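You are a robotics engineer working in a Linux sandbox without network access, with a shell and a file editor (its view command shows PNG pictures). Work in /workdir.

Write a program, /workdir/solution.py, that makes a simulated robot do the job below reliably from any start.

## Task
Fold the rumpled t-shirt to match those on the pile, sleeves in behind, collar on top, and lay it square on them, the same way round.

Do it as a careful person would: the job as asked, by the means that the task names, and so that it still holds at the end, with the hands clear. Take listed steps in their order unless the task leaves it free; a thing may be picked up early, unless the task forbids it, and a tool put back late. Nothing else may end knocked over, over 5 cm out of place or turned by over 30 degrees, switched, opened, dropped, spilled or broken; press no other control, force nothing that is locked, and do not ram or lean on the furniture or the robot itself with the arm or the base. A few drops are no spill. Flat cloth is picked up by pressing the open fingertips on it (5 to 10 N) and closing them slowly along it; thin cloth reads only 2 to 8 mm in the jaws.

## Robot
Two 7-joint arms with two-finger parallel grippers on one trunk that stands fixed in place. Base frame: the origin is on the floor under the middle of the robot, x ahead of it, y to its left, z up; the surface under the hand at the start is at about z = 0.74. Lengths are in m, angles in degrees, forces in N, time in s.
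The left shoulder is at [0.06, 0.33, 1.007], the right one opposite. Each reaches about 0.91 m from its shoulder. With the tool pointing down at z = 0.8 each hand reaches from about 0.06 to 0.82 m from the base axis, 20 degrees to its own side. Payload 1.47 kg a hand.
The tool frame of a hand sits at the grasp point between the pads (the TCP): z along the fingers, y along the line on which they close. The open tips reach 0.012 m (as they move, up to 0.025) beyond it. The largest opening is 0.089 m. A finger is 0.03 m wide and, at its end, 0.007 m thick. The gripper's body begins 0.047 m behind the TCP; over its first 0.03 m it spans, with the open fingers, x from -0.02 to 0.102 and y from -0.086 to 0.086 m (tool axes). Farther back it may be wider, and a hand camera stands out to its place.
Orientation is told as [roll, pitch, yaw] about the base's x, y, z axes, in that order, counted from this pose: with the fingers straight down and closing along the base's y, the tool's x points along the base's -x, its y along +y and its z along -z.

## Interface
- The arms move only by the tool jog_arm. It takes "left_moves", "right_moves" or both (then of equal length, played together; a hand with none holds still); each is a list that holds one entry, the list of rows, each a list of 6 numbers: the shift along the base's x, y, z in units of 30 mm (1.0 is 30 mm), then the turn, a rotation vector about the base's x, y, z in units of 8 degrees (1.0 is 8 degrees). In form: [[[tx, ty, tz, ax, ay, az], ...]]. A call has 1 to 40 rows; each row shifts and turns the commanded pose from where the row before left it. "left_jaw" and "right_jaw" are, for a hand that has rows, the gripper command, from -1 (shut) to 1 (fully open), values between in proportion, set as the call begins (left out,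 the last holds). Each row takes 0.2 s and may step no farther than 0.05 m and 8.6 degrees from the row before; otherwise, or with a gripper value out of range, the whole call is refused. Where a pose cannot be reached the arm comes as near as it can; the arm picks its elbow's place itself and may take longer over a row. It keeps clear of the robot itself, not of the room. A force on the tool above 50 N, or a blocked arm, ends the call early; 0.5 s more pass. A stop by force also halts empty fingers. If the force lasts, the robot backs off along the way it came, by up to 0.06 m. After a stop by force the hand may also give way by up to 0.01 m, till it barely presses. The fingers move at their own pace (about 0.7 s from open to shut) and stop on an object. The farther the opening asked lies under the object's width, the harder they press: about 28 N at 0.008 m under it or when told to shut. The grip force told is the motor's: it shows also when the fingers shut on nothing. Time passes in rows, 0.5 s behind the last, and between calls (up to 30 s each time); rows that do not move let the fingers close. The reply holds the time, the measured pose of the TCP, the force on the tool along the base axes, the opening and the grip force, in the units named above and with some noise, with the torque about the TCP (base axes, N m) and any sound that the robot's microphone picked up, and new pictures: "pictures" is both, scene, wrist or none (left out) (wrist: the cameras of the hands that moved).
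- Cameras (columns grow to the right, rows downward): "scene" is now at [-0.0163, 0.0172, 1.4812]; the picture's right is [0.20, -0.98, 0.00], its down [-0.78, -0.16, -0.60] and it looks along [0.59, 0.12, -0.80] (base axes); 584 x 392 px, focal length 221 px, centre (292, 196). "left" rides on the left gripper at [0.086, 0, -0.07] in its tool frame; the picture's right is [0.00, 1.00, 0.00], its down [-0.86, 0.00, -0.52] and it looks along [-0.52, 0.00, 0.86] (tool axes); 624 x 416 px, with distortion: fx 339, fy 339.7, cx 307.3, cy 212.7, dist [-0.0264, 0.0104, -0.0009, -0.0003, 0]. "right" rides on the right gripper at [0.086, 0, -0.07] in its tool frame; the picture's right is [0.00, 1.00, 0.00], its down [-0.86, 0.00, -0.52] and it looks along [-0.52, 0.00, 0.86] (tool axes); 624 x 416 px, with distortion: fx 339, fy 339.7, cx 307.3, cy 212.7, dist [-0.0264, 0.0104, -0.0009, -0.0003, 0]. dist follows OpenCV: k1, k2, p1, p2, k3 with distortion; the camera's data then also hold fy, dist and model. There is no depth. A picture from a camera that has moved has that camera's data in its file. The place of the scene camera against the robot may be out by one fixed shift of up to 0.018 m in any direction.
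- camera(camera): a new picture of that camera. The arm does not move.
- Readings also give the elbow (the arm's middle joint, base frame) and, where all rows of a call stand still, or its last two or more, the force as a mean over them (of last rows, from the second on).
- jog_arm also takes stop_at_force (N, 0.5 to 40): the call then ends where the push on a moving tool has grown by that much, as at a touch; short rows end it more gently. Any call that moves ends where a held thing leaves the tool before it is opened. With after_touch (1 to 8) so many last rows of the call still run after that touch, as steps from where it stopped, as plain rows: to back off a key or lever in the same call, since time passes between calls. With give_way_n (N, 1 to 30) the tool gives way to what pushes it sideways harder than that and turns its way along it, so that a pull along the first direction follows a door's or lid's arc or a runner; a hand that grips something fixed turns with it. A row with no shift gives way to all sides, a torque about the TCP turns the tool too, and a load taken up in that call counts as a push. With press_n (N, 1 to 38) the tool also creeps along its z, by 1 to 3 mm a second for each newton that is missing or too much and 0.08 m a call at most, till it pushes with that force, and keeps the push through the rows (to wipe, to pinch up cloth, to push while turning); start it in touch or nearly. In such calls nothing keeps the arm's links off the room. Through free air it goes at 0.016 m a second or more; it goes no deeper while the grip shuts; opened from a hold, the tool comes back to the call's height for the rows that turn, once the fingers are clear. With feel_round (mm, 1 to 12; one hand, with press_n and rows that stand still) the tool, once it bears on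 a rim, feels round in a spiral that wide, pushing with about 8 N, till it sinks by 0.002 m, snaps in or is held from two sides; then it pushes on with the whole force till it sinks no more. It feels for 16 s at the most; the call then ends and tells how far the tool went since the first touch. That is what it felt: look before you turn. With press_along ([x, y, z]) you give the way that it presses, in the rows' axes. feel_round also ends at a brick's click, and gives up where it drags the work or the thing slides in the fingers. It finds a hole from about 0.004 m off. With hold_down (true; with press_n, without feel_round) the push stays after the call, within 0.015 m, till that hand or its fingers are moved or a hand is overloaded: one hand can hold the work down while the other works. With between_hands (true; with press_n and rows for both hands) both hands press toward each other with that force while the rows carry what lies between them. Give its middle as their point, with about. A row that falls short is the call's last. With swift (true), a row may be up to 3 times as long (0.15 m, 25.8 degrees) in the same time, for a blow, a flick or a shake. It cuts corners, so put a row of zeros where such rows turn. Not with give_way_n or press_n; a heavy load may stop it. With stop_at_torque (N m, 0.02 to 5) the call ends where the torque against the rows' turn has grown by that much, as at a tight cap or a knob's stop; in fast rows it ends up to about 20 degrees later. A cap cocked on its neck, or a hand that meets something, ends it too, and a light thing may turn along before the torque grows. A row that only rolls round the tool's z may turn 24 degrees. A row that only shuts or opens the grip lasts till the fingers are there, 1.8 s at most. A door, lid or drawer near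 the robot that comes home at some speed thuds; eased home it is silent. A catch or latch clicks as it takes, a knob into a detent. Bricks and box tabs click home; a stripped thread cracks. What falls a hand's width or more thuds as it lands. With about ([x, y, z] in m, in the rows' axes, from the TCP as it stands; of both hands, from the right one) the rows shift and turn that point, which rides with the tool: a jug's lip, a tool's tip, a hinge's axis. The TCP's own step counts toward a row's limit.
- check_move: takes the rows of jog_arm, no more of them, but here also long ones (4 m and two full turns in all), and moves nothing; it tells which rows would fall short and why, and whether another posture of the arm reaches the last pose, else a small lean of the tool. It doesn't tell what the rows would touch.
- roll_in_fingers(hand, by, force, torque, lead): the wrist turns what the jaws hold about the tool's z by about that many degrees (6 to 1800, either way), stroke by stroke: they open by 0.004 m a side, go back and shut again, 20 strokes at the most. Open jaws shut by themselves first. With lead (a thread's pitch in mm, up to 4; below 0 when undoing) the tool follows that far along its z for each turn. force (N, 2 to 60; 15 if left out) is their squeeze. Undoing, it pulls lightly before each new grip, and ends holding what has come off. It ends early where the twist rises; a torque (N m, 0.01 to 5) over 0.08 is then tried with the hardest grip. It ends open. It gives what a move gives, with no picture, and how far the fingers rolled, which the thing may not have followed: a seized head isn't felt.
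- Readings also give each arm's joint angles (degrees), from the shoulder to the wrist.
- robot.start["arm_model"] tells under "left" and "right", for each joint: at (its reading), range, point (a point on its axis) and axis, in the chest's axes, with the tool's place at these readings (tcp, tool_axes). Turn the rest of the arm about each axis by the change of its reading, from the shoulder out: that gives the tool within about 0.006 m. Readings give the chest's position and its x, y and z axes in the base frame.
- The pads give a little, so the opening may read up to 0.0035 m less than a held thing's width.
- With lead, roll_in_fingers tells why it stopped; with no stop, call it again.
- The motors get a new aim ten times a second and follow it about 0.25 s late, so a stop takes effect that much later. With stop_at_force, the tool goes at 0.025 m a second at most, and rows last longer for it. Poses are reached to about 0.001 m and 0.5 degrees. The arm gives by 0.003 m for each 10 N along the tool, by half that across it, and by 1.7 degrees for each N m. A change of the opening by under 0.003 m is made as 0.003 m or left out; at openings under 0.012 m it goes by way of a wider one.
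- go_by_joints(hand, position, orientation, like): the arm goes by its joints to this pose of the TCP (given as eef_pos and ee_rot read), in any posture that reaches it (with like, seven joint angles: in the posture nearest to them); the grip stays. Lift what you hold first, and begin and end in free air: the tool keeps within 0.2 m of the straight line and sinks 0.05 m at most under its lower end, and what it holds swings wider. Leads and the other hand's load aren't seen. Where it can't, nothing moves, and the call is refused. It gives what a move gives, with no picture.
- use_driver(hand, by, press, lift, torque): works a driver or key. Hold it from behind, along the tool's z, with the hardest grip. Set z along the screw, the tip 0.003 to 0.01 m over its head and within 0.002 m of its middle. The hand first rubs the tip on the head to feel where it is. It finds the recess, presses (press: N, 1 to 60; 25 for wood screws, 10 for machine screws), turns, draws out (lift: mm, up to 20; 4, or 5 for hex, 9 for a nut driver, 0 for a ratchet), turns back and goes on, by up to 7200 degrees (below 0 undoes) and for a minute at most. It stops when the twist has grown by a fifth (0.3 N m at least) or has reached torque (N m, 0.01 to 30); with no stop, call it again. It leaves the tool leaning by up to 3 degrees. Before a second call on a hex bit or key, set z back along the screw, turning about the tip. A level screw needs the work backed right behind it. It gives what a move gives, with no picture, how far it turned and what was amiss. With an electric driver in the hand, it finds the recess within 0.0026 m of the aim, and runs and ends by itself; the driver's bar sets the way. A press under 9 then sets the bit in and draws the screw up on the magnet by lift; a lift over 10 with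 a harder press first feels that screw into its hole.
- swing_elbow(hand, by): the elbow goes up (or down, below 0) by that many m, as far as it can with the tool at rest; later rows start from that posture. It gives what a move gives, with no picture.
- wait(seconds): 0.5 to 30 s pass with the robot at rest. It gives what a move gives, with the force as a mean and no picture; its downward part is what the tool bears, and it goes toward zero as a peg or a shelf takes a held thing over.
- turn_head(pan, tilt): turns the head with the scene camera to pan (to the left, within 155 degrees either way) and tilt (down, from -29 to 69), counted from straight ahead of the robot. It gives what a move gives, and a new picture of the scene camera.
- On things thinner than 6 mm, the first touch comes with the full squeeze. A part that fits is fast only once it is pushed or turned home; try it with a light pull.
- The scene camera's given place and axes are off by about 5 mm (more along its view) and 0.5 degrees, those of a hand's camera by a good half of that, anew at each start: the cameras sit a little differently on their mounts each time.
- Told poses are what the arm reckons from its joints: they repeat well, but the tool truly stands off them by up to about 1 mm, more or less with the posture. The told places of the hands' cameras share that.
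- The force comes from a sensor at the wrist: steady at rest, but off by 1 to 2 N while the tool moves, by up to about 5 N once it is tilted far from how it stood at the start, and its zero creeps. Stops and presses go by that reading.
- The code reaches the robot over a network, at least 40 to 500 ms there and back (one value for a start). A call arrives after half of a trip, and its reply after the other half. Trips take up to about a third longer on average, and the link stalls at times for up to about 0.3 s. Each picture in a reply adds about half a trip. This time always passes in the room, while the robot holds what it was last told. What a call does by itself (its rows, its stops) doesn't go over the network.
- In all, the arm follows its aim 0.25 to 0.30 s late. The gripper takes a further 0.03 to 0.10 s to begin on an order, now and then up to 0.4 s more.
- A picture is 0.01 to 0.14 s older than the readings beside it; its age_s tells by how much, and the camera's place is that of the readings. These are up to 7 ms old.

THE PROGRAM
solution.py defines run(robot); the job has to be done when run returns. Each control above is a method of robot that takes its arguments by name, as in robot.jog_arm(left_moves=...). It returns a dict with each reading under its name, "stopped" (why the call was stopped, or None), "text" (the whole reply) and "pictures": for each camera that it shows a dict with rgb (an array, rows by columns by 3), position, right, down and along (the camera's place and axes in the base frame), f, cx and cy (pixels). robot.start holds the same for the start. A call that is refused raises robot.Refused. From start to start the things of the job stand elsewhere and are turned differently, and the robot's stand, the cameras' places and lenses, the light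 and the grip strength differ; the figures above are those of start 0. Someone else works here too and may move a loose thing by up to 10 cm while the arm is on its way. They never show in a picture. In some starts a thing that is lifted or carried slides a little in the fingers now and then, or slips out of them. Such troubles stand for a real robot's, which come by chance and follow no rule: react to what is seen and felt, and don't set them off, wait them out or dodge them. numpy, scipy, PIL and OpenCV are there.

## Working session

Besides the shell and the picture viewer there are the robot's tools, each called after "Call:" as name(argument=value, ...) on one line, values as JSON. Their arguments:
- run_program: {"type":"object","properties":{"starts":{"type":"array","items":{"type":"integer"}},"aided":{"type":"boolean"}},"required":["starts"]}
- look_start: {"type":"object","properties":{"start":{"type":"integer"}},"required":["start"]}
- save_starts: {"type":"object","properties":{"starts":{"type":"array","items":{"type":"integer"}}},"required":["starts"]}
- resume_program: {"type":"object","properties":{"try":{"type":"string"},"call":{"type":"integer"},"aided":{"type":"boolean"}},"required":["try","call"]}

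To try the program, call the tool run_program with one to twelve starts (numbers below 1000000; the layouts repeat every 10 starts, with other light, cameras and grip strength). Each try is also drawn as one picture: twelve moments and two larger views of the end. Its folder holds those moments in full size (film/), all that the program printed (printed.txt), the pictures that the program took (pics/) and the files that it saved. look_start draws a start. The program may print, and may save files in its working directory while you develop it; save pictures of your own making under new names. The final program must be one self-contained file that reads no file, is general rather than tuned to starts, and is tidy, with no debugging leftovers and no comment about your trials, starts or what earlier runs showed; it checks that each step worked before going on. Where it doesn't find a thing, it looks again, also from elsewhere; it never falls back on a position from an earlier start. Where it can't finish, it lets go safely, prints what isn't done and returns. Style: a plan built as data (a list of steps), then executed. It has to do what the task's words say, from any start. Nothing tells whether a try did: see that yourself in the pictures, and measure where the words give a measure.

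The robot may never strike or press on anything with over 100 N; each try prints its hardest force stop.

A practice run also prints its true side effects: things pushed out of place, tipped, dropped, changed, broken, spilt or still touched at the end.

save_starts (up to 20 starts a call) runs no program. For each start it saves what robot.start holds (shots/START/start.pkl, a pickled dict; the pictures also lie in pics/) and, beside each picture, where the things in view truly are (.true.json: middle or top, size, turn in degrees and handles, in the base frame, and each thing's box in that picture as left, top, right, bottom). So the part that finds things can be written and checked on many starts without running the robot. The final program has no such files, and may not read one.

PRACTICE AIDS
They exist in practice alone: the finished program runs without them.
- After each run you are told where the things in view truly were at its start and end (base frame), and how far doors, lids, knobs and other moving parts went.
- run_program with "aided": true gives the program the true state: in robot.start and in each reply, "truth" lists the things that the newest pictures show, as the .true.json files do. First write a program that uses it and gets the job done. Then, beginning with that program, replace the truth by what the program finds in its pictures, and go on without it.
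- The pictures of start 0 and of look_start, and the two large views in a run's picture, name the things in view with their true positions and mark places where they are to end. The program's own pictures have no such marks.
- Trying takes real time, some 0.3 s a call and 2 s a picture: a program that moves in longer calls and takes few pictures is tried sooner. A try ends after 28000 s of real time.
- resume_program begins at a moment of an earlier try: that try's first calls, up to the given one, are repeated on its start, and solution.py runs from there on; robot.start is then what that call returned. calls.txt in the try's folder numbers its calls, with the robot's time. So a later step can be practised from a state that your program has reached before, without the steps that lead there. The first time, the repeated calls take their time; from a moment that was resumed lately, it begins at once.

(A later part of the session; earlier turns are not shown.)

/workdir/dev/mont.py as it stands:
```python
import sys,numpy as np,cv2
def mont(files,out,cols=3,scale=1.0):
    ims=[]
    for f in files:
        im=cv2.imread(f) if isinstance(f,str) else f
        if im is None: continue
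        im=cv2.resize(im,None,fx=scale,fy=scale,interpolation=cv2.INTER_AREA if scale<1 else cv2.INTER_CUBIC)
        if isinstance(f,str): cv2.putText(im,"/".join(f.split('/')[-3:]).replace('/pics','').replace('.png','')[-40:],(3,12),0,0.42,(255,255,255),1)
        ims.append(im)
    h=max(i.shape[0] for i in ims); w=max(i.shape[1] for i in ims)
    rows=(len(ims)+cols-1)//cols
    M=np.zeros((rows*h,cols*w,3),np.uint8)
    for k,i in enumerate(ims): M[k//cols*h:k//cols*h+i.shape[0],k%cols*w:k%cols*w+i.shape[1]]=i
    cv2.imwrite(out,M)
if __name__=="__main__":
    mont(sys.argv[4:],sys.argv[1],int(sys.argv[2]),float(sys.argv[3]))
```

```bash
cd /workdir/dev; cat dbg.py resume.py x_collar.py x_tow.py; cat zoom.py stages.py metrics.py last.py rep.sh towm.py calls.py; ls ../runs
```

```text
# ---- development only
import time, pickle, os
_LOG = open("log.txt", "w")
def log(*a):
    print(*a, file=_LOG, flush=True)
_call = Hands.call
_N = [0]
def _logged(self, name, **k):
    t = time.time(); o = _call(self, name, **k); _N[0] += 1; l = self.now
    log(_N[0], name, "t", l["time"], "real %.1f" % (time.time() - t), "stop", o.get("stopped"),
        *[f"|{h[0]} {l[h+'_eef_pos']} {l[h+'_ee_rot']} F{l[h+'_wrist_force']} o{l[h+'_opening']} g{l[h+'_gripper_force']} E{l[h+'_elbow']} J{l[h+'_joint angles']}" for h in HANDS])
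    extra = [x for x in o["text"].split("\n") if ":" not in x[:28] and not x.startswith(("stopped", "left joints allow", "right joints allow"))]
    if extra: log("   text", extra)
    for t in o.get("truth", []) or []:
        if "own_corners" in t: log("   truth", {a: t[a] for a in t if a not in ("name", "box")})
        elif 'folded' in t['name'] and o.get('pictures'): log('   piletruth', {a: t[a] for a in t if a not in ('name', 'box')})
    for c, p in (o.get("pictures") or {}).items():
        cv2.imwrite(f"c{_N[0]:03d}_{c}.png", p["rgb"][:, :, ::-1])
        pickle.dump({a: b for a, b in p.items() if a != "rgb"}, open(f"c{_N[0]:03d}_{c}.pkl", "wb"))
    return o
Hands.call = _logged
def true_shirt(hands):
    t = [t for t in hands.now.get("truth", []) or [] if "own_corners" in t]
    return t[0] if t else None
SIG = {34534837: 0, 41533838: 1, 36714396: 2, 42553994: 3, 40404372: 4, 38333853: 5, 49104623: 6, 37214599: 7, 42044628: 8, 50534125: 9, 41784452: 10, 41714580: 11, 39224499: 12, 36434781: 13, 37943668: 14, 38324075: 15, 45663870: 16, 36774629: 17, 49963896: 18, 37034082: 19}
def start_no(robot):
    return SIG.get(round(robot.start["left_eef_pos"][0]*1e4)*10000+round(robot.start["right_eef_pos"][0]*1e4), 0)


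# ---- resume harness
ARM0 = {'arm_model': {'left': {'at': [51.68, -31.92, -17.38, 121.56, -9.06, 89.19, -143.02], 'range': [[-175.0, 175.0], [-116.0, 118.0], [-175.0, 175.0], [-3.0, 181.0], [-175.0, 175.0], [-95.0, 178.0], [-175.0, 175.0]], 'point': [[0.06, 0.33, 0.0], [0.06, 0.33, 0.0], [-0.0361, 0.4515, 0.2487], [0.0026, 0.4279, 0.2752], [0.2846, 0.2313, 0.3468], [0.2846, 0.2313, 0.3468], [0.3453, 0.1856, 0.2498]], 'axis': [[0.0, 0.0, -1.0], [0.7845, 0.6201, 0.0], [0.3279, -0.4148, -0.8488], [0.5914, 0.7907, -0.158], [-0.7993, 0.6007, 0.0142], [0.6008, 0.7994, -0.0005], [0.0003, 0.0004, 1.0]], 'slides': [False, False, False, False, False, False, False], 'tcp': [0.3453, 0.1855, 0.1], 'tool_axes': [[-1.0, -0.0009, 0.0003], [-0.0009, 1.0, -0.0004], [-0.0003, -0.0004, -1.0]]}, 'right': {'at': [24.33, 0.55, 4.17, 104.36, -0.06, 75.12, -151.56], 'range': [[-175.0, 175.0], [-116.0, 118.0], [-175.0, 175.0], [-3.0, 181.0], [-175.0, 175.0], [-95.0, 178.0], [-175.0, 175.0]], 'point': [[0.06, -0.33, 0.0], [0.06, -0.33, 0.0], [0.0626, -0.3288, 0.293], [0.1087, -0.3038, 0.2925], [0.4171, -0.1363, 0.2793], [0.4171, -0.1363, 0.2793], [0.4838, -0.1001, 0.1823]], 'axis': [[0.0, 0.0, 1.0], [-0.412, 0.9112, 0.0], [0.0087, 0.0039, 1.0], [-0.4772, 0.8788, 0.0007], [0.8491, 0.4613, -0.2572], [-0.4775, 0.8786, -0.0004], [-0.0002, -0.0005, -1.0]], 'slides': [False, False, False, False, False, False, False], 'tcp': [0.4838, -0.1002, 0.0325], 'tool_axes': [[-1.0, -0.0013, 0.0002], [-0.0013, 1.0, -0.0005], [-0.0002, -0.0005, -1.0]]}}, 'chest position': [-0.0001, -0.0001, 1.0071]}
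LAY = {0:(0.35,0.69,(0.555,0.507),-0.33),4:(0.35,0.69,(0.555,0.507),-0.33),1:(0.40,0.79,(0.604,0.607),-0.23),2:(0.25,0.69,(0.454,0.507),-0.33),3:(0.25,0.59,(0.454,0.407),-0.43),5:(0.30,0.54,(0.504,0.357),-0.48),6:(0.35,0.79,(0.555,0.607),-0.23),7:(0.30,0.79,(0.504,0.607),-0.23),8:(0.30,0.79,(0.504,0.607),-0.23),9:(0.20,0.54,(0.404,0.357),-0.48)}
def resumed(robot, L):
    class P:
        start = {**ARM0, **robot.start}
        def __getattr__(s, k): return getattr(robot, k)
    J = Job(P()); f, w, p, r = LAY[L]
    rect = np.array([[-.114, -.104], [.114, -.104], [.114, .104], [-.114, .104]])
    class B: front = f; wall = w; left = p[1] - 0.11; right = r; pile_at = np.array(p); middle = (left + r) / 2; pile_mask = drawn(rect * 1.25 + p + [0.01, 0.03])
    J.bench = b = B; J.hands.wall, J.near, J.middle = w, max(f + 0.02, 0.33), b.middle
    J.edge = max(f + 0.005, 0.3); J.centre = float(np.clip(0, b.right + 0.3, b.left - 0.3))
    J.pile = Box(drawn(rect + p + [0, 0.003]), 0)
    return J
def run(robot):
    try:
        log("variant", V)
        experiment(robot)
    except Exception:
        import traceback
        log("ERR", traceback.format_exc())

def fold_collar(self, box):
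    own, grips, goals = box.own(box.edge), {}, {}
    neck, hem = np.percentile(own[:, 0], [0.5, 94])
    sides = lambda a, b: np.percentile(own[(own[:, 0] > a) & (own[:, 0] < b), 1], [20, 80])
    top, bottom = sides(neck + 0.04, neck + 0.09), sides(hem - 0.1, hem - 0.03)
    for h in HANDS:
        y = SIDE[h] * (np.ptp(top) / 2 - V["side"])
        grips[h] = box.place([neck + V["deep"], top.mean() + y]), box.angle + SIDE[h] * V["slant"], 0
        goals[h] = box.place([hem - V["short"] - V["deep"], bottom.mean() + y + SIDE[h] * V["wide"] + V["shift"]])
    log("collar", grips, goals, top, bottom, neck, hem)
    self.fold_over(grips, goals, V["width"], V["rise"])

def experiment(robot):
    J = resumed(robot, V["L"])
    J.look()
    box = boxlog(Box(J.mask, 0))
    fold_collar(J, box)
    J.look()
    boxlog(Box(J.mask, 0))
V.update(L=5, side=0.018, deep=0.03, slant=0, short=0.025, wide=0.004, shift=0, width=0.042, rise=0.45)

def tow(self, box, pile):
    ray = V["ray"]
    arm, out = self.arm["left"], toward(box.angle + ray)
    edge = box.edge[np.argmax((box.edge - box.middle) @ out - 3 * np.abs((box.edge - box.middle) @ turned(out, 90)))]
    across = toward(box.angle + V["closing"])
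    start = edge - across * V["inset"]
    grip, arm_length = arm.pinch_pose(start, heading(across), V["width"]), np.linalg.norm(start - box.middle)
    grip[4:] -= across * V["tilt"]
    grip[2] += 0.006
    if V["push"]:
        def pinch(hands, force=6, H=self.hands):
            H.stay(hands, 3, press_n=force, press_along=[0, 0, -1])
            H.move({"left": [H.pose("left") - np.r_[across * V["push"], 0, 0, 0, 0]]}, speed=0.05, press_n=force, press_along=[0, 0, -1])
            H.stay(hands, 3, {h: 0 for h in hands}, press_n=force, press_along=[0, 0, -1])
        self.hands.pinch = pinch
    back = 0.009 / arm_length
    ways = out, toward(pile.angle + ray + V["dturn"])
    goal = pile.place(box.own(start)) + V["offset"]
    ends = box.middle - ways[0] * back, goal - ways[1] * (back + arm_length)
    t, size = np.linspace(0, 1, V["n"] + 1), np.linalg.norm(ends[1] - ends[0])
    curve = CubicHermiteSpline([0, 1], ends, np.array(ways) * size * np.array(V["tangent"])[:, None])
    route = [grip]
    for rear, way in zip(curve(t), curve(t, 1)):
        xy = rear + unit(way) * (back + arm_length)
        gap = np.max(np.abs(pile.own(xy)) - pile.size / 2)
        z = min(np.interp(gap, [0.03, 0.11], [V["high"], 0.05]), 0.08 + 2.5 * np.linalg.norm(rear - ends[1]))
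        lean = np.interp(self.hands.wall - xy[1], [0.09, 0.25], [22, 0])
        p = arm.leaning(xy, TABLE + z, grip[3] + wrapped(heading(way) - heading(out)))
        route.append(p + [0, 0, 0, 0, 0, lean])
    log("tow", np.round(route, 3)[:, :4].tolist())
    routes = self.take({"left": route}, V["width"])
    cuts = V["cuts"]
    for a, b in zip(cuts, cuts[1:]):
        self.hands.carry(part(routes, a, b), speed=V["speed"], pictures="scene" if len(cuts) > 2 else "none")
    self.let_go(routes, (0, 0), 0.035)

def experiment(robot):
    J = resumed(robot, V["L"])
    J.look()
    box = boxlog(Box(J.mask, 0))
    tow(J, box, J.pile)
    J.see_pile()
V.update(L=5, ray=139, inset=0.02, width=0.045, dturn=0, offset=np.array([0, -0.005]), n=6, tangent=(1, 1), high=0.11, speed=0.6, cuts=(0, 99), closing=139, tilt=0, push=0)
"""zoom.py px cols half z  dir:index[,index] ... (index into left pictures; 'r' suffix for right cam)"""
import sys
from stages import *
px,cols,half,z=int(sys.argv[1]),int(sys.argv[2]),float(sys.argv[3]),float(sys.argv[4]); ims=[]
for a in sys.argv[5:]:
    d,idx=a.split(':'); d='../runs/'+d; T=truths(d)
    for i in idx.split(','):
        n,f=pics(d)[int(i.rstrip('r'))]
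        if i.endswith('r'): f=f.replace('_left','_right')
        cam=ld(f); t=T.get(n); pile=cam['position'][2]<1.28 and cam['position'][1]>0.25
        if t: c=np.mean(t['corners'],0)[:2]
        else:
            v=View(cam); P=GRID[(max if pile else min)(blobs(v.cloth,0.01),key=lambda m:GRID[m][:,1].mean())]; c=(P.min(0)+P.max(0))/2
        g=np.linspace(-half,half,px); X,Y=np.meshgrid(c[0]-g,c[1]-g,indexing='ij')
        u,v=project(cam,np.dstack([X,Y,np.full(X.shape,z+0.04*pile)])); im=cv2.remap(cv2.GaussianBlur(cam['rgb'],(0,0),0.5),u,v,cv2.INTER_CUBIC)[:,:,::-1].astype(np.float32)
        m=np.median(im[px//3:2*px//3,px//3:2*px//3],(0,1)); im=np.clip((im/m)**1.8*[70,115,200],0,255).astype(np.uint8).copy()
        cv2.putText(im,a.split(':')[0]+' c%d'%n,(3,14),0,0.5,(255,255,255),1); ims.append(im)
mont(ims,'/tmp/m.png',cols)
import sys,glob,re,os
from core import *
from ld import ld
from mont import mont
from looks import truths
def pics(d):
    out=[]
    for f in sorted(glob.glob(d+'/c*_left.png')):
        n=int(re.search(r'c(\d+)_left',f).group(1)); out.append((n,f))
    return out
def tile(d,n,f,T,scale,half=0.31):
    c=ld(f); pile=c['position'][2]<1.28 and c['position'][1]>0.25
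    v=View(c,0.785 if pile else 0.745); im=np.clip(v.rgb[:,:,::-1]*1.1,0,255).astype(np.uint8).copy()
    ms=blobs(v.cloth,0.01)
    if not ms: return np.zeros((8,8,3),np.uint8)
    m=(max if pile else min)(ms,key=lambda m:GRID[m][:,1].mean()); P=GRID[m]; ctr=(P.min(0)+P.max(0))/2
    t=T.get(n)
    if t:
        for k,p in enumerate(t['own_corners']+[t['neck']]):
            q=to_cell(p[:2]).astype(int); cv2.circle(im,tuple(map(int,q)),3,[(0,255,0),(0,255,0),(255,255,0),(255,255,0),(255,255,255)][k],-1 if k%2==0 else 1)
    h=half if np.ptp(P,axis=0).max()>0.33 else half*0.6
    q=to_cell(ctr).astype(int); a=int(h/RES)
    im=cv2.copyMakeBorder(im,200,200,200,200,0)[q[1]-a+200:q[1]+a+200,q[0]-a+200:q[0]+a+200]
    im=cv2.resize(im,(scale,scale),interpolation=cv2.INTER_AREA if 2*a>scale else cv2.INTER_CUBIC)
    cv2.putText(im,d.split('start')[-1]+' c%d'%n,(3,14),0,0.5,(255,255,255),1)
    return im
if __name__=="__main__":
    cols=int(sys.argv[1]); scale=int(sys.argv[2]); sl=eval('slice(%s)'%sys.argv[3]); ims=[]
    for d in sys.argv[4:]:
        T=truths(d); row=[tile(d,n,f,T,scale) for n,f in pics(d)[sl]]
        per=len(range(100)[sl])
        if per>cols: per=-(-len(row)//cols)*cols
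        ims+=row+[np.zeros((8,8,3),np.uint8)]*(per-len(row))
    mont(ims,'/tmp/m.png',cols)
"""truth-based numbers at each look"""
import sys,ast,numpy as np
def events(d):
    last=None; piles=[]; out=[]
    for l in open(d+'/log.txt',errors='replace'):
        if l[:1].isdigit(): fresh=True
        if l.startswith('   truth'): last=ast.literal_eval(l[9:])
        elif l.startswith('   piletruth'):
            if fresh: piles=[]; fresh=False
            piles.append(ast.literal_eval(l[13:]))
        elif not l[:1].isdigit(): out.append((l.rstrip(),last,piles))
    return out
def tips(t):
    h1,h2,a,b=[np.array(p) for p in t['own_corners']]; n=np.array(t['neck']); m=(h1+h2)/2
    ax=(n-m)[:2]; ax/=np.linalg.norm(ax); ac=np.array([ax[1],-ax[0]])
    r=sorted([(-float((p[:2]-m[:2])@ac),p[2]) for p in (a,b)])
    return ' '.join('%+.3f/z%.0f'%(u,(z-.74)*1000) for u,z in r)
if __name__=='__main__':
  for d in sys.argv[1:]:
    s=d.split('start')[-1].ljust(3); tag=None
    for l,t,p in events(d):
        if l.startswith('LAY'): tag='lay'+l[4:]
        elif l.startswith('fold_side'): tag='side'
        elif l.startswith('collar'): tag='collar'
        elif l.startswith('area') and tag and t:
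            s+=' | %s %s top%.0f'%(tag,tips(t) if tag!='collar' else '',(t['top_z']-.74)*1000); tag=None
        elif 'Trouble:' in l or 'Error' in l or 'RETRY' in l: s+=' | '+l[-50:]
    print(s)
import sys
from stages import *
n=int(sys.argv[1]); px=int(sys.argv[2]); cols=int(sys.argv[3]); ims=[]
for d in sys.argv[4:]:
    T=truths(d); row=[tile(d,k,f,T,px) for k,f in pics(d)[-n:]]
    ims+=row+[np.zeros((8,8,3),np.uint8)]*(n-len(row))
mont(ims,'/tmp/m.png',cols)
#!/bin/bash
cd /workdir/dev; date; python3 towm.py "$@"; python3 shear.py "$@"; python3 grips.py $(for r in "$@"; do echo ../runs/$r; done); python3 zoom.py 400 4 0.19 0.755 $(for r in "$@"; do echo $r:-1; done)
import sys,ast,numpy as np
for d in sys.argv[1:]:
    P=[];T=None;box='';g=''
    for l in open('../runs/'+d+'/log.txt'):
        if l.startswith('   truth'): T=ast.literal_eval(l[9:])
        elif l.startswith('   piletruth'):
            p=ast.literal_eval(l[13:])
            if p['centre'][2]>0.765: P.append(p)
            else: B=np.array(p['centre'][:2])-[0.009,0.005]
        elif l.startswith('pile ') or 'Trouble:' in l: box=l[:75].strip()
    f=lambda a:' '.join('(%d,%d)'%tuple(np.round((np.array(p[:2])-B)*1000)) for p in a)
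    print(d,'pile',' '.join(f([p['centre']])+'%+d'%(p['yaw']+89) for p in P),'| mid',f([T['centre']]),'corners',f(T['corners']),'hem',f(T['own_corners'][:2]),'neck',f([T['neck']]),'top %d'%((T['top_z']-0.781)*1000))
import sys,re,ast
d,a,b=sys.argv[1],int(sys.argv[2]),int(sys.argv[3]); n=0
for l in open(d+'/log.txt'):
    l=l.rstrip()
    if l[:1].isdigit():
        n=int(l.split()[0])
        if a<=n<=b:
            h=l.split('|'); st=re.sub(r'real \S+ ','',h[0])[:90]
            print(st,*[re.sub(r' E\[.*','',x).replace(', ',' ') for x in h[1:]],sep='|')
    elif a<=n<=b:
        if l.startswith('   truth'):
            if len(sys.argv)>4: t=ast.literal_eval(l[9:]); print('     T',str(t['own_corners']+[t['neck']]).replace(', ',' '),t['top_z'])
        else: print('    ',l[:200])
002_start1
003_start0
004_start0
004_start2
004_start3
004_start4
005_start0
005_start1
005_start15
005_start19
005_start2
005_start3
005_start4
005_start5
005_start6
005_start7
005_start8
005_start9
006_start0
006_start1
006_start12
006_start13
006_start2
006_start3
006_start4
006_start5
006_start6
006_start7
006_start8
006_start9
007_start0
007_start1
007_start2
007_start3
007_start4
007_start5
007_start6
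007_start7
007_start8
007_start9
008_start0
008_start1
008_start11
008_start15
008_start2
008_start3
008_start4
008_start5
008_start6
008_start7
008_start8
008_start9
009_start0
009_start1
009_start11
009_start15
009_start2
009_start3
009_start4
009_start5
009_start6
009_start7
009_start8
009_start9
010_start0
010_start1
010_start11
010_start15
010_start2
010_start3
010_start4
010_start5
010_start6
010_start7
010_start8
010_start9
011_start0
011_start1
011_start10
011_start11
011_start2
011_start3
011_start4
011_start5
011_start6
011_start7
011_start8
011_start9
012_start5
013_start5
014_start5
015_start5
016_start5
017_start5
018_start5
019_start5
020_start5
021_start5
022_start5
023_start5
```

View /workdir/start0/pics/000_scene.png

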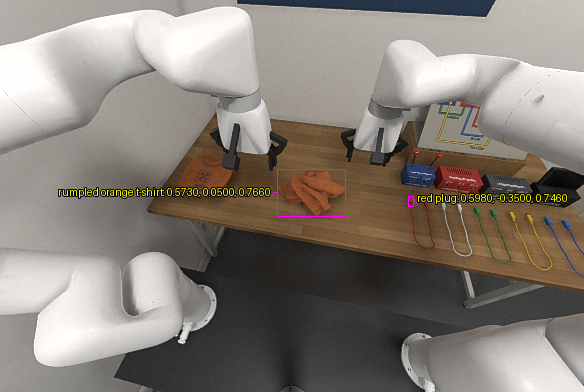

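```bash
cd /workdir/dev; python3 metrics.py ../runs/011_start*; python3 stages.py 12 160 0,12 ../runs/011_start{0,1,2,3,4,5,7,8}; cat fake.py; cat ../runs/016_start5/log.txt | grep -v "^[0-9]" | cut -c1-420 | tail -8
```

```text
0   | lay0 -0.238/z7 +0.152/z12 top27 | laysweep -0.247/z2 +0.267/z7 top33 | side +0.024/z25 +0.252/z7 top35 | side -0.024/z26 +0.027/z15 top34 | collar  top51
1   | lay0 -0.158/z21 +0.175/z12 top25 | laysweep -0.196/z23 +0.271/z8 top27 | side +0.047/z14 +0.259/z8 top32 | RETRY the arms have no clear way for that | path>.Trouble: the arms have no clear way for that
10  | lay0 -0.204/z24 +0.166/z14 top34 | laysweep -0.260/z1 +0.261/z10 top36 | side +0.031/z25 +0.250/z10 top36 | side -0.030/z24 +0.031/z19 top59 | collar  top49
11  | lay0 -0.160/z2 +0.179/z12 top24 | n_path>.Trouble: a move ended early (out of reach)
2   | lay0 -0.142/z2 +0.208/z15 top31 | laysweep -0.146/z1 +0.247/z19 top25 | layunroll -0.205/z1 +0.249/z20 top28 | stop); the commanded pose is now the measured one)
3   | lay0 -0.256/z8 +0.174/z14 top47 | stop); the commanded pose is now the measured one)
4   | lay0 -0.140/z1 +0.201/z10 top36 | laysweep -0.141/z5 +0.270/z10 top31 | layunroll -0.214/z3 +0.271/z10 top31 | laysweep -0.220/z6 +0.270/z9 top29 | side +0.016/z34 +0.258/z10 top42 | RETRY the arms have no clear way for that | path>.Trouble: the arms have no clear way for that
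5   | lay0 -0.187/z18 +0.173/z15 top21 | laysweep -0.263/z1 +0.273/z8 top20 | side +0.037/z19 +0.262/z8 top37 | side -0.040/z27 +0.035/z13 top37 | RETRY a pinch caught no cloth | <run_path>.Trouble: a pinch caught no cloth |  tool; the commanded pose is now the measured one)
6   | lay0 -0.200/z1 +0.216/z6 top34 | RETRY a point of the shirt is out of reach | ath>.Trouble: a point of the shirt is out of reach
7   | lay0 -0.171/z3 +0.140/z11 top46 | laysweep -0.172/z1 +0.252/z13 top35 | layunroll -0.203/z1 +0.256/z13 top35 | stop); the commanded pose is now the measured one)
8   | lay0 -0.158/z2 +0.155/z10 top22 | laysweep -0.152/z1 +0.271/z8 top27 | layunroll -0.181/z6 +0.271/z8 top37 | laysweep -0.174/z4 +0.270/z8 top30 | side +0.011/z16 +0.259/z9 top41 | RETRY the arms have no clear way for that | path>.Trouble: the arms have no clear way for that
9   | RETRY the cloth is not in the fingers | run_path>.Trouble: the cloth is not in the fingers
"""kinematic stand-in for the robot, to check planning offline"""
import pickle,sys,os,numpy as np
os.chdir('/tmp'); sys.path.insert(0,'/workdir')
import solution as S
from solution import *
S.log=lambda *a: print('    ',*a) if VERB[0] else None
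VERB=[1]
LAY={0:(0.35,0.69,(0.555,0.507),-0.33),1:(0.40,0.79,(0.604,0.607),-0.23),2:(0.25,0.69,(0.454,0.507),-0.33),3:(0.25,0.59,(0.454,0.407),-0.43),5:(0.30,0.54,(0.504,0.357),-0.48),6:(0.35,0.79,(0.555,0.607),-0.23),7:(0.30,0.79,(0.504,0.607),-0.23),9:(0.20,0.54,(0.404,0.357),-0.48)}
class R:
    class Refused(Exception): pass
    def __init__(s): s.start=pickle.load(open('/workdir/shots/0/start.pkl','rb'))
class Stop(Exception): pass
def job(L):
    J=Job(R()); f,w,p,r=LAY[L]
    class B: front=f; wall=w; left=p[1]-0.11; right=r; pile_at=np.array(p); middle=(left+r)/2
    J.bench=b=B; J.hands.wall,J.near,J.middle=w,max(f+0.02,0.33),b.middle
    J.edge=max(f+0.005,0.3); J.centre=float(np.clip(0,b.right+0.3,b.left-0.3))
    for h in HANDS:
        P=pose((J.near+0.03,J.middle+SIDE[h]*0.17),1.3,180,(38,0)); J.hands.now[h+'_joint angles']=np.degrees(J.arm[h].postures(P[None],np.array([0.]))[0])
    def prep(routes):
        risk,ch=J.hands.plan(routes); raise Stop('%.1f '%risk+' '.join('%s%d'%(h[0],routes[h][0][3]+t) for h,(t,q) in ch.items())+' lean %s'%[int(max(np.linalg.norm(p[4:]) for p in r)) for r in routes.values()])
    J.hands.prepare=prep
    return J
def T(name,f):
    try: f()
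    except (Stop,Trouble) as e: print(name,e,end=' | ')
if __name__=='__main__':
    import time
    VERB[0]=0
    for L in (1,0,7,2,5,9):
        J=job(L); print('L',L); n,m,c=J.edge,J.middle,J.centre; A=np.array; t=time.time()
        S.V.update(rise=0.5,high=0.15,slant=50,lean=25,short=0.015,tipz=0,tiplean=25,skip=1,sweep=(0,0),unroll='c')
        J.mask=drawn(turned(SHAPE,82)+[J.near+0.18,J.middle-0.15]); J.face_up=True
        T('hem',lambda:J.lay_out(Fit(J.mask,82),0.03,0.01))
        J.mask=mask=drawn(-SHAPE+[n+0.46,c]); f=Fit(mask,180); J.face_up=False
        T('rehem',lambda:J.lay_out(f,0.03,0.01))
        for w in (0,0.045): S.V['sweep']=(w,0); T('sweep',lambda:J.sweep(f))
        for w in (1,-1): T('unroll',lambda:J.unroll(f,w,0.03,0.008))
        T('left',lambda:J.fold_side(f,-1,-0.113,0.03,0.01)); T('right',lambda:J.fold_side(f,1,0.113,0.03,0.01))
        J.mask=drawn(-np.clip(SHAPE,[0,-.105],[1,.105])+[n+0.46,c]); T('up',lambda:J.fold_collar(Box(J.mask,0),0.03,0.01))
        rect=A([[-.118,-.105],[.118,-.105],[.118,.105],[-.118,.105]]); bx=lambda p:Box(drawn(rect+p),0); pile=bx(J.bench.pile_at)
        for ray in (139,): T('tow',lambda:J.tow(bx([n+0.34,c]),pile,ray))
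        print(round(time.time()-t))
   truth {'centre': [0.49, 0.364, 0.791], 'corners': [[0.396, 0.26, 0.797], [0.632, 0.25, 0.78], [0.639, 0.459, 0.776], [0.387, 0.458, 0.804]], 'top_z': 0.815, 'own_corners': [[0.63, 0.42, 0.783], [0.632, 0.317, 0.788], [0.499, 0.407, 0.786], [0.488, 0.321, 0.795]], 'lies_open': 0.3, 'neck': [0.582, 0.379, 0.787]}
   truth {'centre': [0.49, 0.364, 0.791], 'corners': [[0.396, 0.26, 0.797], [0.632, 0.25, 0.78], [0.639, 0.459, 0.776], [0.387, 0.458, 0.804]], 'top_z': 0.815, 'own_corners': [[0.63, 0.42, 0.783], [0.632, 0.317, 0.788], [0.499, 0.407, 0.786], [0.488, 0.321, 0.795]], 'lies_open': 0.3, 'neck': [0.582, 0.379, 0.787]}
risk 0.0 {'left': (np.int64(0), [-7.0, -50.0, 12.0, 142.0, 2.0, 58.0, 3.0])}
   truth {'centre': [0.49, 0.364, 0.791], 'corners': [[0.396, 0.26, 0.797], [0.632, 0.25, 0.78], [0.639, 0.459, 0.776], [0.387, 0.458, 0.804]], 'top_z': 0.815, 'own_corners': [[0.63, 0.42, 0.783], [0.632, 0.317, 0.788], [0.499, 0.407, 0.786], [0.488, 0.321, 0.795]], 'lies_open': 0.3, 'neck': [0.582, 0.379, 0.787]}
   truth {'centre': [0.49, 0.364, 0.791], 'corners': [[0.396, 0.26, 0.797], [0.632, 0.25, 0.78], [0.639, 0.459, 0.776], [0.387, 0.458, 0.804]], 'top_z': 0.815, 'own_corners': [[0.63, 0.42, 0.783], [0.632, 0.317, 0.788], [0.499, 0.407, 0.786], [0.488, 0.321, 0.795]], 'lies_open': 0.3, 'neck': [0.582, 0.379, 0.787]}
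   piletruth {'centre': [0.503, 0.359, 0.771], 'size': [0.215, 0.244, 0.021], 'yaw': -88.0, 'tilt': 0, 'foot_top_z': [0.761, 0.781]}
   piletruth {'centre': [0.513, 0.362, 0.75], 'size': [0.215, 0.244, 0.021], 'yaw': -91.0, 'tilt': 0, 'foot_top_z': [0.738, 0.762]}
pile [0.505 0.37 ] [0.258 0.236] 0.0 0.008000000000000007 print [0.44483844 0.37609504]
```

View /tmp/m.png

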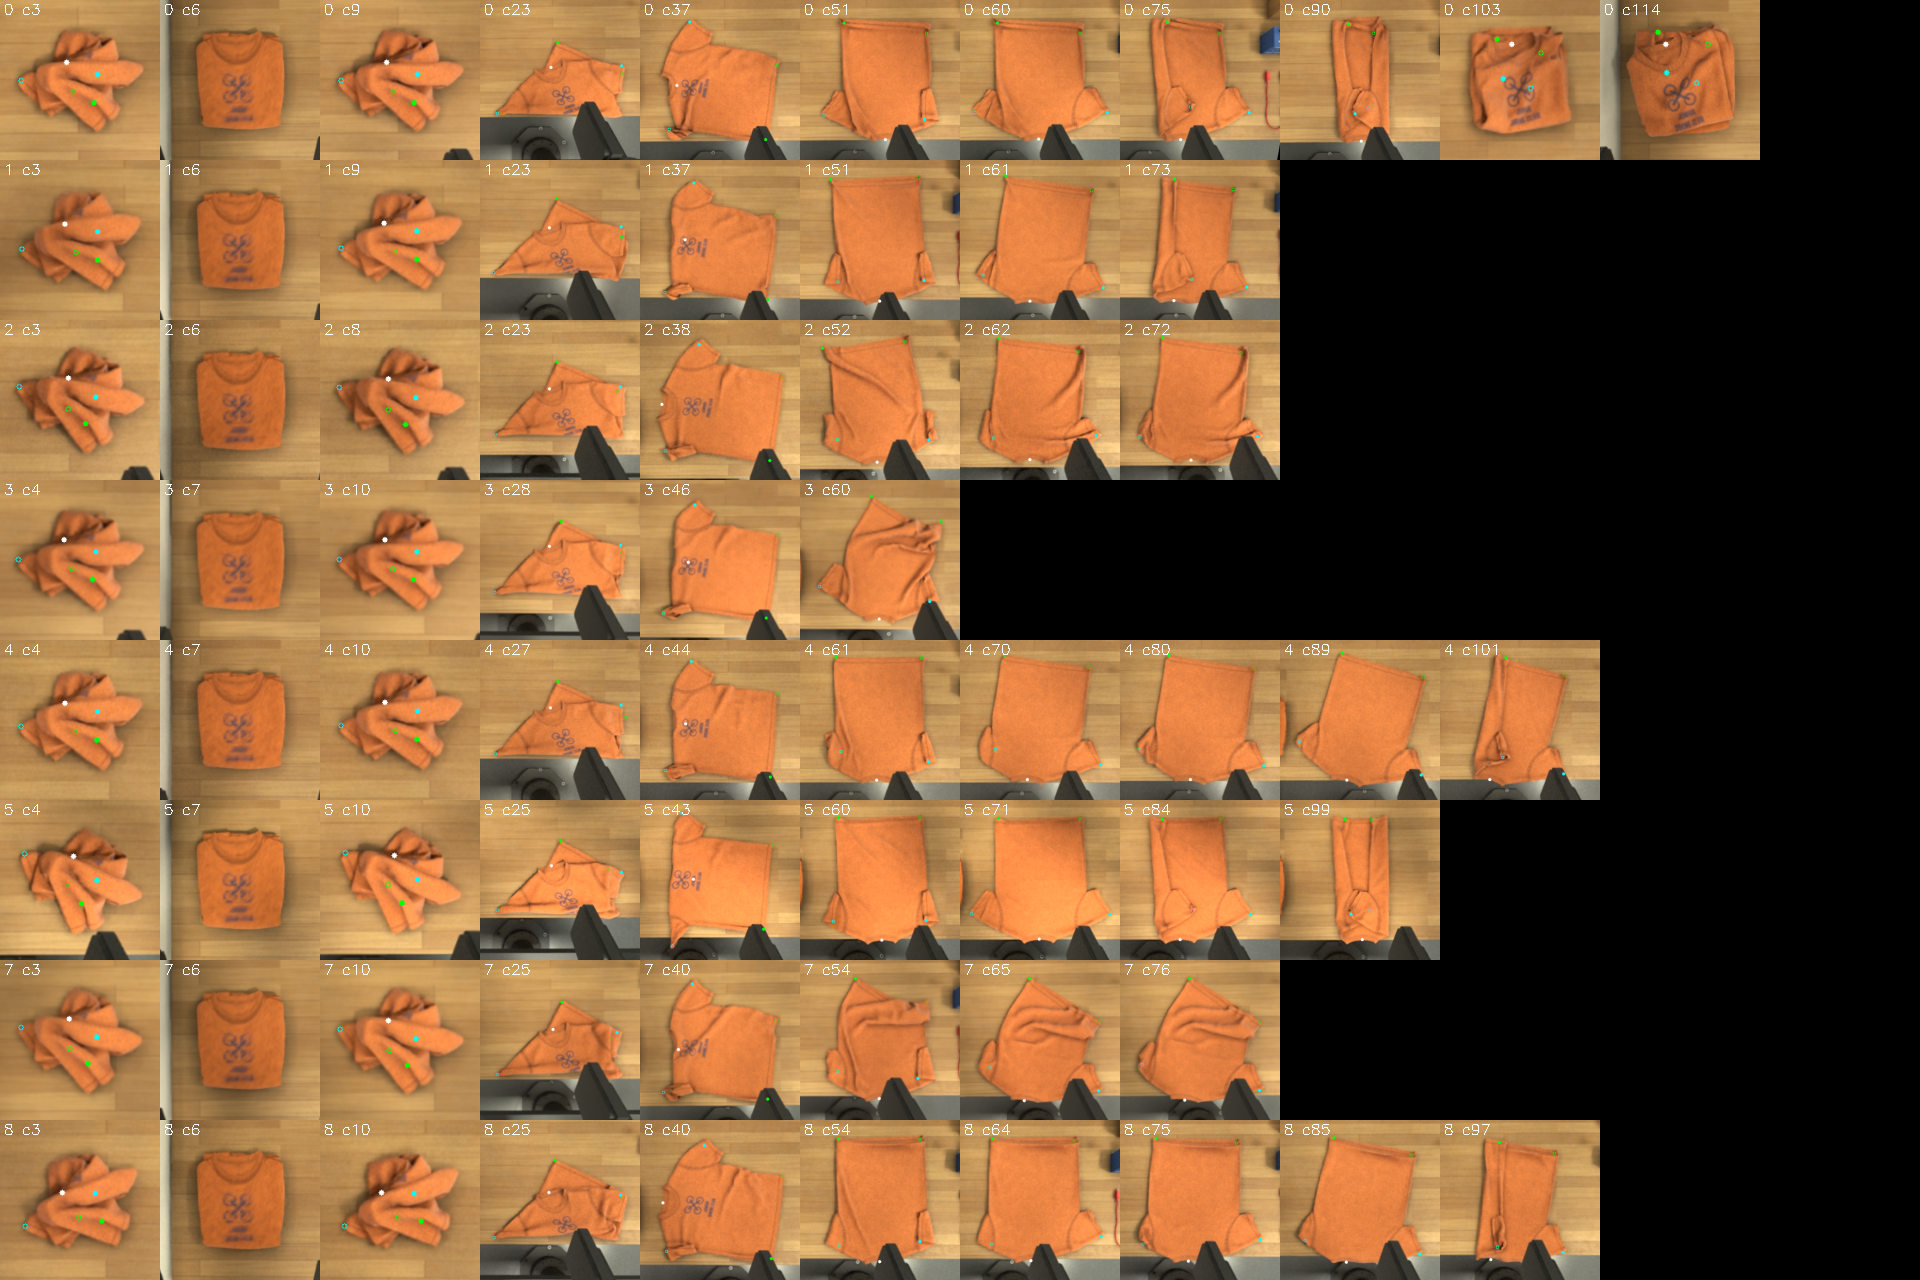

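```bash
cd /workdir/runs; for d in 00[5-9]_* 01[01]_*; do grep -h "^[0-9]" $d/log.txt | grep -v "stop None" | grep -v -i "stop_at_force\|touch\|grown" | sed -E 's/real [0-9.]+ //; s/\|.*//' | cut -c1-150 | sed "s/^/$d /"; done | cut -c1-170 | head -60; echo; grep -h "^[0-9]" 011*/log.txt | grep -v "stop None" | sed -E 's/.*stop //; s/\|.*//' | sed -E 's/[0-9.]+/N/g' | sort | uniq -c
```

```text
005_start15 12 jog_arm t 24.5 stop stopped in row 6 (left hand): the arm was blocked; the commanded pose is now the measured one 
005_start19 6 jog_arm t 11.4 stop stopped in row 7 (left hand): the arm was blocked (forearm on something outside); the commanded pose is now the measured one 
005_start19 7 jog_arm t 12.6 stop stopped in row 3 (left hand): the arm was blocked (forearm on something outside); the commanded pose is now the measured one 
005_start19 8 jog_arm t 14.3 stop stopped in row 2 (left hand): the arm was blocked (forearm on something outside); the commanded pose is now the measured one 
005_start19 9 jog_arm t 15.3 stop stopped in row 3 (left hand): the arm was blocked (forearm on something outside); the commanded pose is now the measured one 
005_start19 10 jog_arm t 17.0 stop stopped in row 2 (left hand): the arm was blocked (forearm on something outside); the commanded pose is now the measured one 
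005_start19 11 jog_arm t 19.0 stop stopped in row 4 (left hand): the arm was blocked (forearm on something outside); the commanded pose is now the measured one 
005_start19 12 jog_arm t 22.4 stop stopped in row 3 (left hand): the arm was blocked (forearm on something outside); the commanded pose is now the measured one 
005_start3 10 jog_arm t 18.8 stop stopped in row 2 (left hand): the arm was blocked (forearm on something outside); the commanded pose is now the measured one 
005_start3 11 jog_arm t 19.8 stop stopped in row 2 (left hand): the arm was blocked; the commanded pose is now the measured one 
005_start3 12 jog_arm t 20.8 stop stopped in row 2 (left hand): the arm was blocked; the commanded pose is now the measured one 
005_start5 12 jog_arm t 27.4 stop stopped in row 6 (left hand): the arm was blocked; the commanded pose is now the measured one 
006_start0 12 jog_arm t 33.0 stop stopped in row 4 (right hand): the force on the tool changed by as much as was asked; the commanded pose now lies on the row's 
006_start0 22 jog_arm t 68.0 stop stopped in row 1 (right hand): the force on the tool changed by as much as was asked; the commanded pose now lies on the row's 
006_start0 32 jog_arm t 102.9 stop stopped in row 2 (right hand): the force on the tool changed by as much as was asked; the commanded pose now lies on the row's
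006_start1 12 jog_arm t 32.3 stop stopped in row 3 (right hand): the force on the tool changed by as much as was asked; the commanded pose now lies on the row's 
006_start1 21 jog_arm t 57.8 stop stopped in row 1 (right hand): the force on the tool changed by as much as was asked; the commanded pose now lies on the row's 
006_start1 30 jog_arm t 85.7 stop stopped in row 2 (left hand): the force on the tool changed by as much as was asked; the commanded pose now lies on the row's l
006_start12 12 jog_arm t 28.3 stop stopped in row 4 (right hand): the force on the tool changed by as much as was asked; the commanded pose now lies on the row's 
006_start12 23 jog_arm t 59.0 stop stopped in row 1 (left hand): the force on the tool changed by as much as was asked; the commanded pose now lies on the row's l
006_start12 34 jog_arm t 89.0 stop stopped in row 2 (left hand): the force on the tool changed by as much as was asked; the commanded pose now lies on the row's l
006_start13 13 jog_arm t 32.2 stop stopped in row 4 (right hand): the force on the tool changed by as much as was asked; the commanded pose now lies on the row's 
006_start13 15 jog_arm t 40.2 stop stopped in row 5 (left hand): the arm was blocked (forearm on something outside); the commanded pose is now the measured one 
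006_start13 16 jog_arm t 42.8 stop stopped in row 2 (left hand): the arm was blocked (forearm on something outside); the commanded pose is now the measured one 
006_start2 12 jog_arm t 29.9 stop stopped in row 4 (right hand): the force on the tool changed by as much as was asked; the commanded pose now lies on the row's 
006_start2 23 jog_arm t 62.1 stop stopped in row 1 (right hand): the force on the tool changed by as much as was asked; the commanded pose now lies on the row's 
006_start2 34 jog_arm t 100.9 stop stopped in row 2 (right hand): the force on the tool changed by as much as was asked; the commanded pose now lies on the row's
006_start3 13 jog_arm t 33.1 stop stopped in row 3 (left hand): the force on the tool changed by as much as was asked; the commanded pose now lies on the row's l
006_start3 23 jog_arm t 63.0 stop stopped in row 1 (left hand): the force on the tool changed by as much as was asked; the commanded pose now lies on the row's l
006_start3 32 jog_arm t 90.8 stop stopped in row 2 (right hand): the force on the tool changed by as much as was asked; the commanded pose now lies on the row's 
006_start4 13 jog_arm t 31.3 stop stopped in row 4 (left hand): the force on the tool changed by as much as was asked; the commanded pose now lies on the row's l
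006_start4 23 jog_arm t 63.2 stop stopped in row 2 (left hand): the force on the tool changed by as much as was asked; the commanded pose now lies on the row's l
006_start5 13 jog_arm t 35.6 stop stopped in row 3 (left hand): the force on the tool changed by as much as was asked; the commanded pose now lies on the row's l
006_start5 23 jog_arm t 70.6 stop stopped in row 2 (right hand): the force on the tool changed by as much as was asked; the commanded pose now lies on the row's 
006_start5 34 jog_arm t 106.9 stop stopped in row 2 (right hand): the force on the tool changed by as much as was asked; the commanded pose now lies on the row's
006_start6 13 jog_arm t 29.7 stop stopped in row 3 (left hand): the force on the tool changed by as much as was asked; the commanded pose now lies on the row's l
006_start6 23 jog_arm t 55.5 stop stopped in row 1 (left hand): the force on the tool changed by as much as was asked; the commanded pose now lies on the row's l
006_start6 33 jog_arm t 84.0 stop stopped in row 2 (left hand): the force on the tool changed by as much as was asked; the commanded pose now lies on the row's l
006_start7 12 jog_arm t 28.7 stop stopped in row 3 (right hand): the force on the tool changed by as much as was asked; the commanded pose now lies on the row's 
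006_start7 21 jog_arm t 52.2 stop stopped in row 2 (left hand): the force on the tool changed by as much as was asked; the commanded pose now lies on the row's l
006_start8 12 jog_arm t 31.4 stop stopped in row 3 (left hand): the force on the tool changed by as much as was asked; the commanded pose now lies on the row's l
006_start8 22 jog_arm t 54.9 stop stopped in row 1 (right hand): the force on the tool changed by as much as was asked; the commanded pose now lies on the row's 
006_start8 33 jog_arm t 79.9 stop stopped in row 2 (left hand): the force on the tool changed by as much as was asked; the commanded pose now lies on the row's l
006_start9 13 jog_arm t 32.3 stop stopped in row 4 (left hand): the force on the tool changed by as much as was asked; the commanded pose now lies on the row's l
006_start9 23 jog_arm t 59.3 stop stopped in row 1 (left hand): the force on the tool changed by as much as was asked; the commanded pose now lies on the row's l
006_start9 32 jog_arm t 85.3 stop stopped in row 2 (left hand): the force on the tool changed by as much as was asked; the commanded pose now lies on the row's l
006_start9 34 jog_arm t 93.1 stop stopped in row 5 (left hand): the arm was blocked (forearm on something outside); the commanded pose is now the measured one 
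006_start9 35 jog_arm t 95.0 stop stopped in row 2 (left hand): the arm was blocked (forearm on something outside); the commanded pose is now the measured one 
007_start0 17 jog_arm t 49.4 stop stopped in row 4 (left hand): the force on the tool changed by as much as was asked; the commanded pose now lies on the row's l
007_start0 31 jog_arm t 88.8 stop stopped in row 2 (right hand): the force on the tool changed by as much as was asked; the commanded pose now lies on the row's 
007_start0 46 jog_arm t 130.6 stop stopped in row 1 (right hand): the force on the tool changed by as much as was asked; the commanded pose now lies on the row's
007_start1 18 jog_arm t 53.3 stop stopped in row 3 (right hand): the force on the tool changed by as much as was asked; the commanded pose now lies on the row's 
007_start1 32 jog_arm t 90.4 stop stopped in row 2 (left hand): the force on the tool changed by as much as was asked; the commanded pose now lies on the row's l
007_start1 47 jog_arm t 130.8 stop stopped in row 1 (right hand): the force on the tool changed by as much as was asked; the commanded pose now lies on the row's
007_start1 61 jog_arm t 167.8 stop stopped in row 1 (left hand): the force on the tool changed by as much as was asked; the commanded pose now lies on the row's 
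007_start2 17 jog_arm t 41.5 stop stopped in row 4 (right hand): the force on the tool changed by as much as was asked; the commanded pose now lies on the row's 
007_start2 31 jog_arm t 76.3 stop stopped in row 2 (left hand): the force on the tool changed by as much as was asked; the commanded pose now lies on the row's l
007_start2 45 jog_arm t 112.4 stop stopped in row 1 (right hand): the force on the tool changed by as much as was asked; the commanded pose now lies on the row's
007_start3 18 jog_arm t 45.1 stop stopped in row 3 (right hand): the force on the tool changed by as much as was asked; the commanded pose now lies on the row's 
007_start3 33 jog_arm t 83.5 stop stopped in row 1 (right hand): the force on the tool changed by as much as was asked; the commanded pose now lies on the row's 

     16 stopped in row N (left hand): the force on the tool changed by as much as was asked; the commanded pose now lies on the row's line, as far along as the tool got 
      3 stopped in row N (left hand): the force on the tool passed its limit at N N (the readings are from after the stop); the commanded pose is now the measured one 
      1 stopped in row N (left hand): the held thing left the tool; the commanded pose is now the measured one 
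     19 stopped in row N (right hand): the force on the tool changed by as much as was asked; the commanded pose now lies on the row's line, as far along as the tool got 
```

```bash
cd /workdir/dev; grep -n "shoulder" old_b5_008.py old_b5_010.py | head; python3 calls.py ../runs/011_start9 1 200 | cut -c1-230 | tail -22; python3 calls.py ../runs/011_start11 1 200 | cut -c1-230 | tail -22
```

```text
50 jog_arm t 139.1 stop None |l [0.4983 0.1038 1.2352] [-2.9 1.2 89.9] F[-0.6 0.0 0.0] o0.0005 g20.1|r [0.4994 -0.195 1.2365] [0.1 -0.1 89.9] F[-1.0 0.4 -0.4] o0.0036 g19.7
     RETRY the cloth is not in the fingers
     ERR Traceback (most recent call last):
       File "solution.py", line 857, in run
         attempt(robot)
         ~~~~~~~^^^^^^^
       File "solution.py", line 812, in attempt
         pinched(J, J.lay_out, fit)
         ~~~~~~~^^^^^^^^^^^^^^^^^^^
       File "solution.py", line 786, in pinched
         step(*args, *V["pinch"])
         ~~~~^^^^^^^^^^^^^^^^^^^^
       File "solution.py", line 660, in lay_out
         self.spread(self.edge_grip(a - along * 0.02, out, inset), self.edge_grip(b + along * 0.02, out, inset), self.centre, width=width, away=True)
         ~~~~~~~~~~~^^^^^^^^^^^^^^^^^^^^^^^^^^^^^^^^^^^^^^^^^^^^^^^^^^^^^^^^^^^^^^^^^^^^^^^^^^^^^^^^^^^^^^^^^^^^^^^^^^^^^^^^^^^^^^^^^^^^^^^^^^^^^^^^^
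       File "solution.py", line 622, in spread
         self.hands.carry(part(routes, 0, 2), speed=0.4)
         ~~~~~~~~~~~~~~~~^^^^^^^^^^^^^^^^^^^^^^^^^^^^^^^
       File "solution.py", line 477, in carry
         raise Trouble("the cloth is not in the fingers")
     <run_path>.Trouble: the cloth is not in the fingers
     
     LAY sweep
     risk 0.0 {'left': (np.int64(360), [37.0, -8.0, -31.0, 118.0, -5.0, 70.0, 99.0]), 'right': (np.int64(360), [31.0, 9.0, -0.0, 99.0, 0.0, 72.0, -60.0])}
52 go_by_joints t 131.2 stop None |l [0.4987 0.3023 1.0098] [0.2 -0.1 -88.1] F[0.1 0.3 0.4] o0.0884 g0.2|r [0.4261 -0.028 1.2998] [-0.3 42.0 180.0] F[0.3 0.4 0.1] o0.0888 g0.0
53 go_by_joints t 134.2 stop None |l [0.4988 0.3023 1.0101] [0.3 -0.1 -88.2] F[0.2 0.4 0.3] o0.0884 g0.0|r [0.5058 -0.0578 1.0094] [-0.2 0.0 -88.1] F[0.1 -0.2 0.3] o0.0888 g0.0
54 jog_arm t 136.4 stop None |l [0.4987 0.1923 0.8294] [-0.2 0.0 -88.4] F[0.2 0.0 -0.2] o0.0452 g0.1|r [0.5061 -0.0573 0.8301] [0.2 0.1 -88.5] F[-0.1 0.2 0.2] o0.0445 g0.0
55 jog_arm t 137.6 stop None |l [0.4987 0.1918 0.7694] [-0.2 0.0 -88.4] F[0.1 0.5 0.1] o0.0452 g0.0|r [0.5065 -0.0583 0.7691] [-0.2 -0.1 -88.5] F[-0.1 -0.2 0.2] o0.0445 g0.0
56 jog_arm t 138.6 stop None |l [0.4987 0.1917 0.7672] [-0.2 0.0 -88.4] F[0.5 0.3 0.3] o0.0452 g0.0|r [0.5068 -0.0581 0.7674] [-0.1 -0.1 -88.5] F[-0.3 -0.2 0.5] o0.0445 g0.0
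57 jog_arm t 141.5 stop None |l [0.504 0.3029 0.8304] [0.1 -2.4 -89.2] F[0.6 -49.0 0.5] o0.0445 g0.0|r [0.5176 -0.1648 0.8341] [0.7 3.1 -87.9] F[-0.1 48.9 -0.5] o0.0439 g0.0
     ERR Traceback (most recent call last):
       File "solution.py", line 857, in run
         attempt(robot)
         ~~~~~~~^^^^^^^
       File "solution.py", line 822, in attempt
         J.sweep(fit)
         ~~~~~~~^^^^^
       File "solution.py", line 678, in sweep
         self.hands.reach(part(routes, 3, -1), speed=0.1)
         ~~~~~~~~~~~~~~~~^^^^^^^^^^^^^^^^^^^^^^^^^^^^^^^^
       File "solution.py", line 470, in reach
         raise Trouble(f"a move ended early ({reply['stopped'] or 'out of reach'})")
     <run_path>.Trouble: a move ended early (out of reach)
     
```

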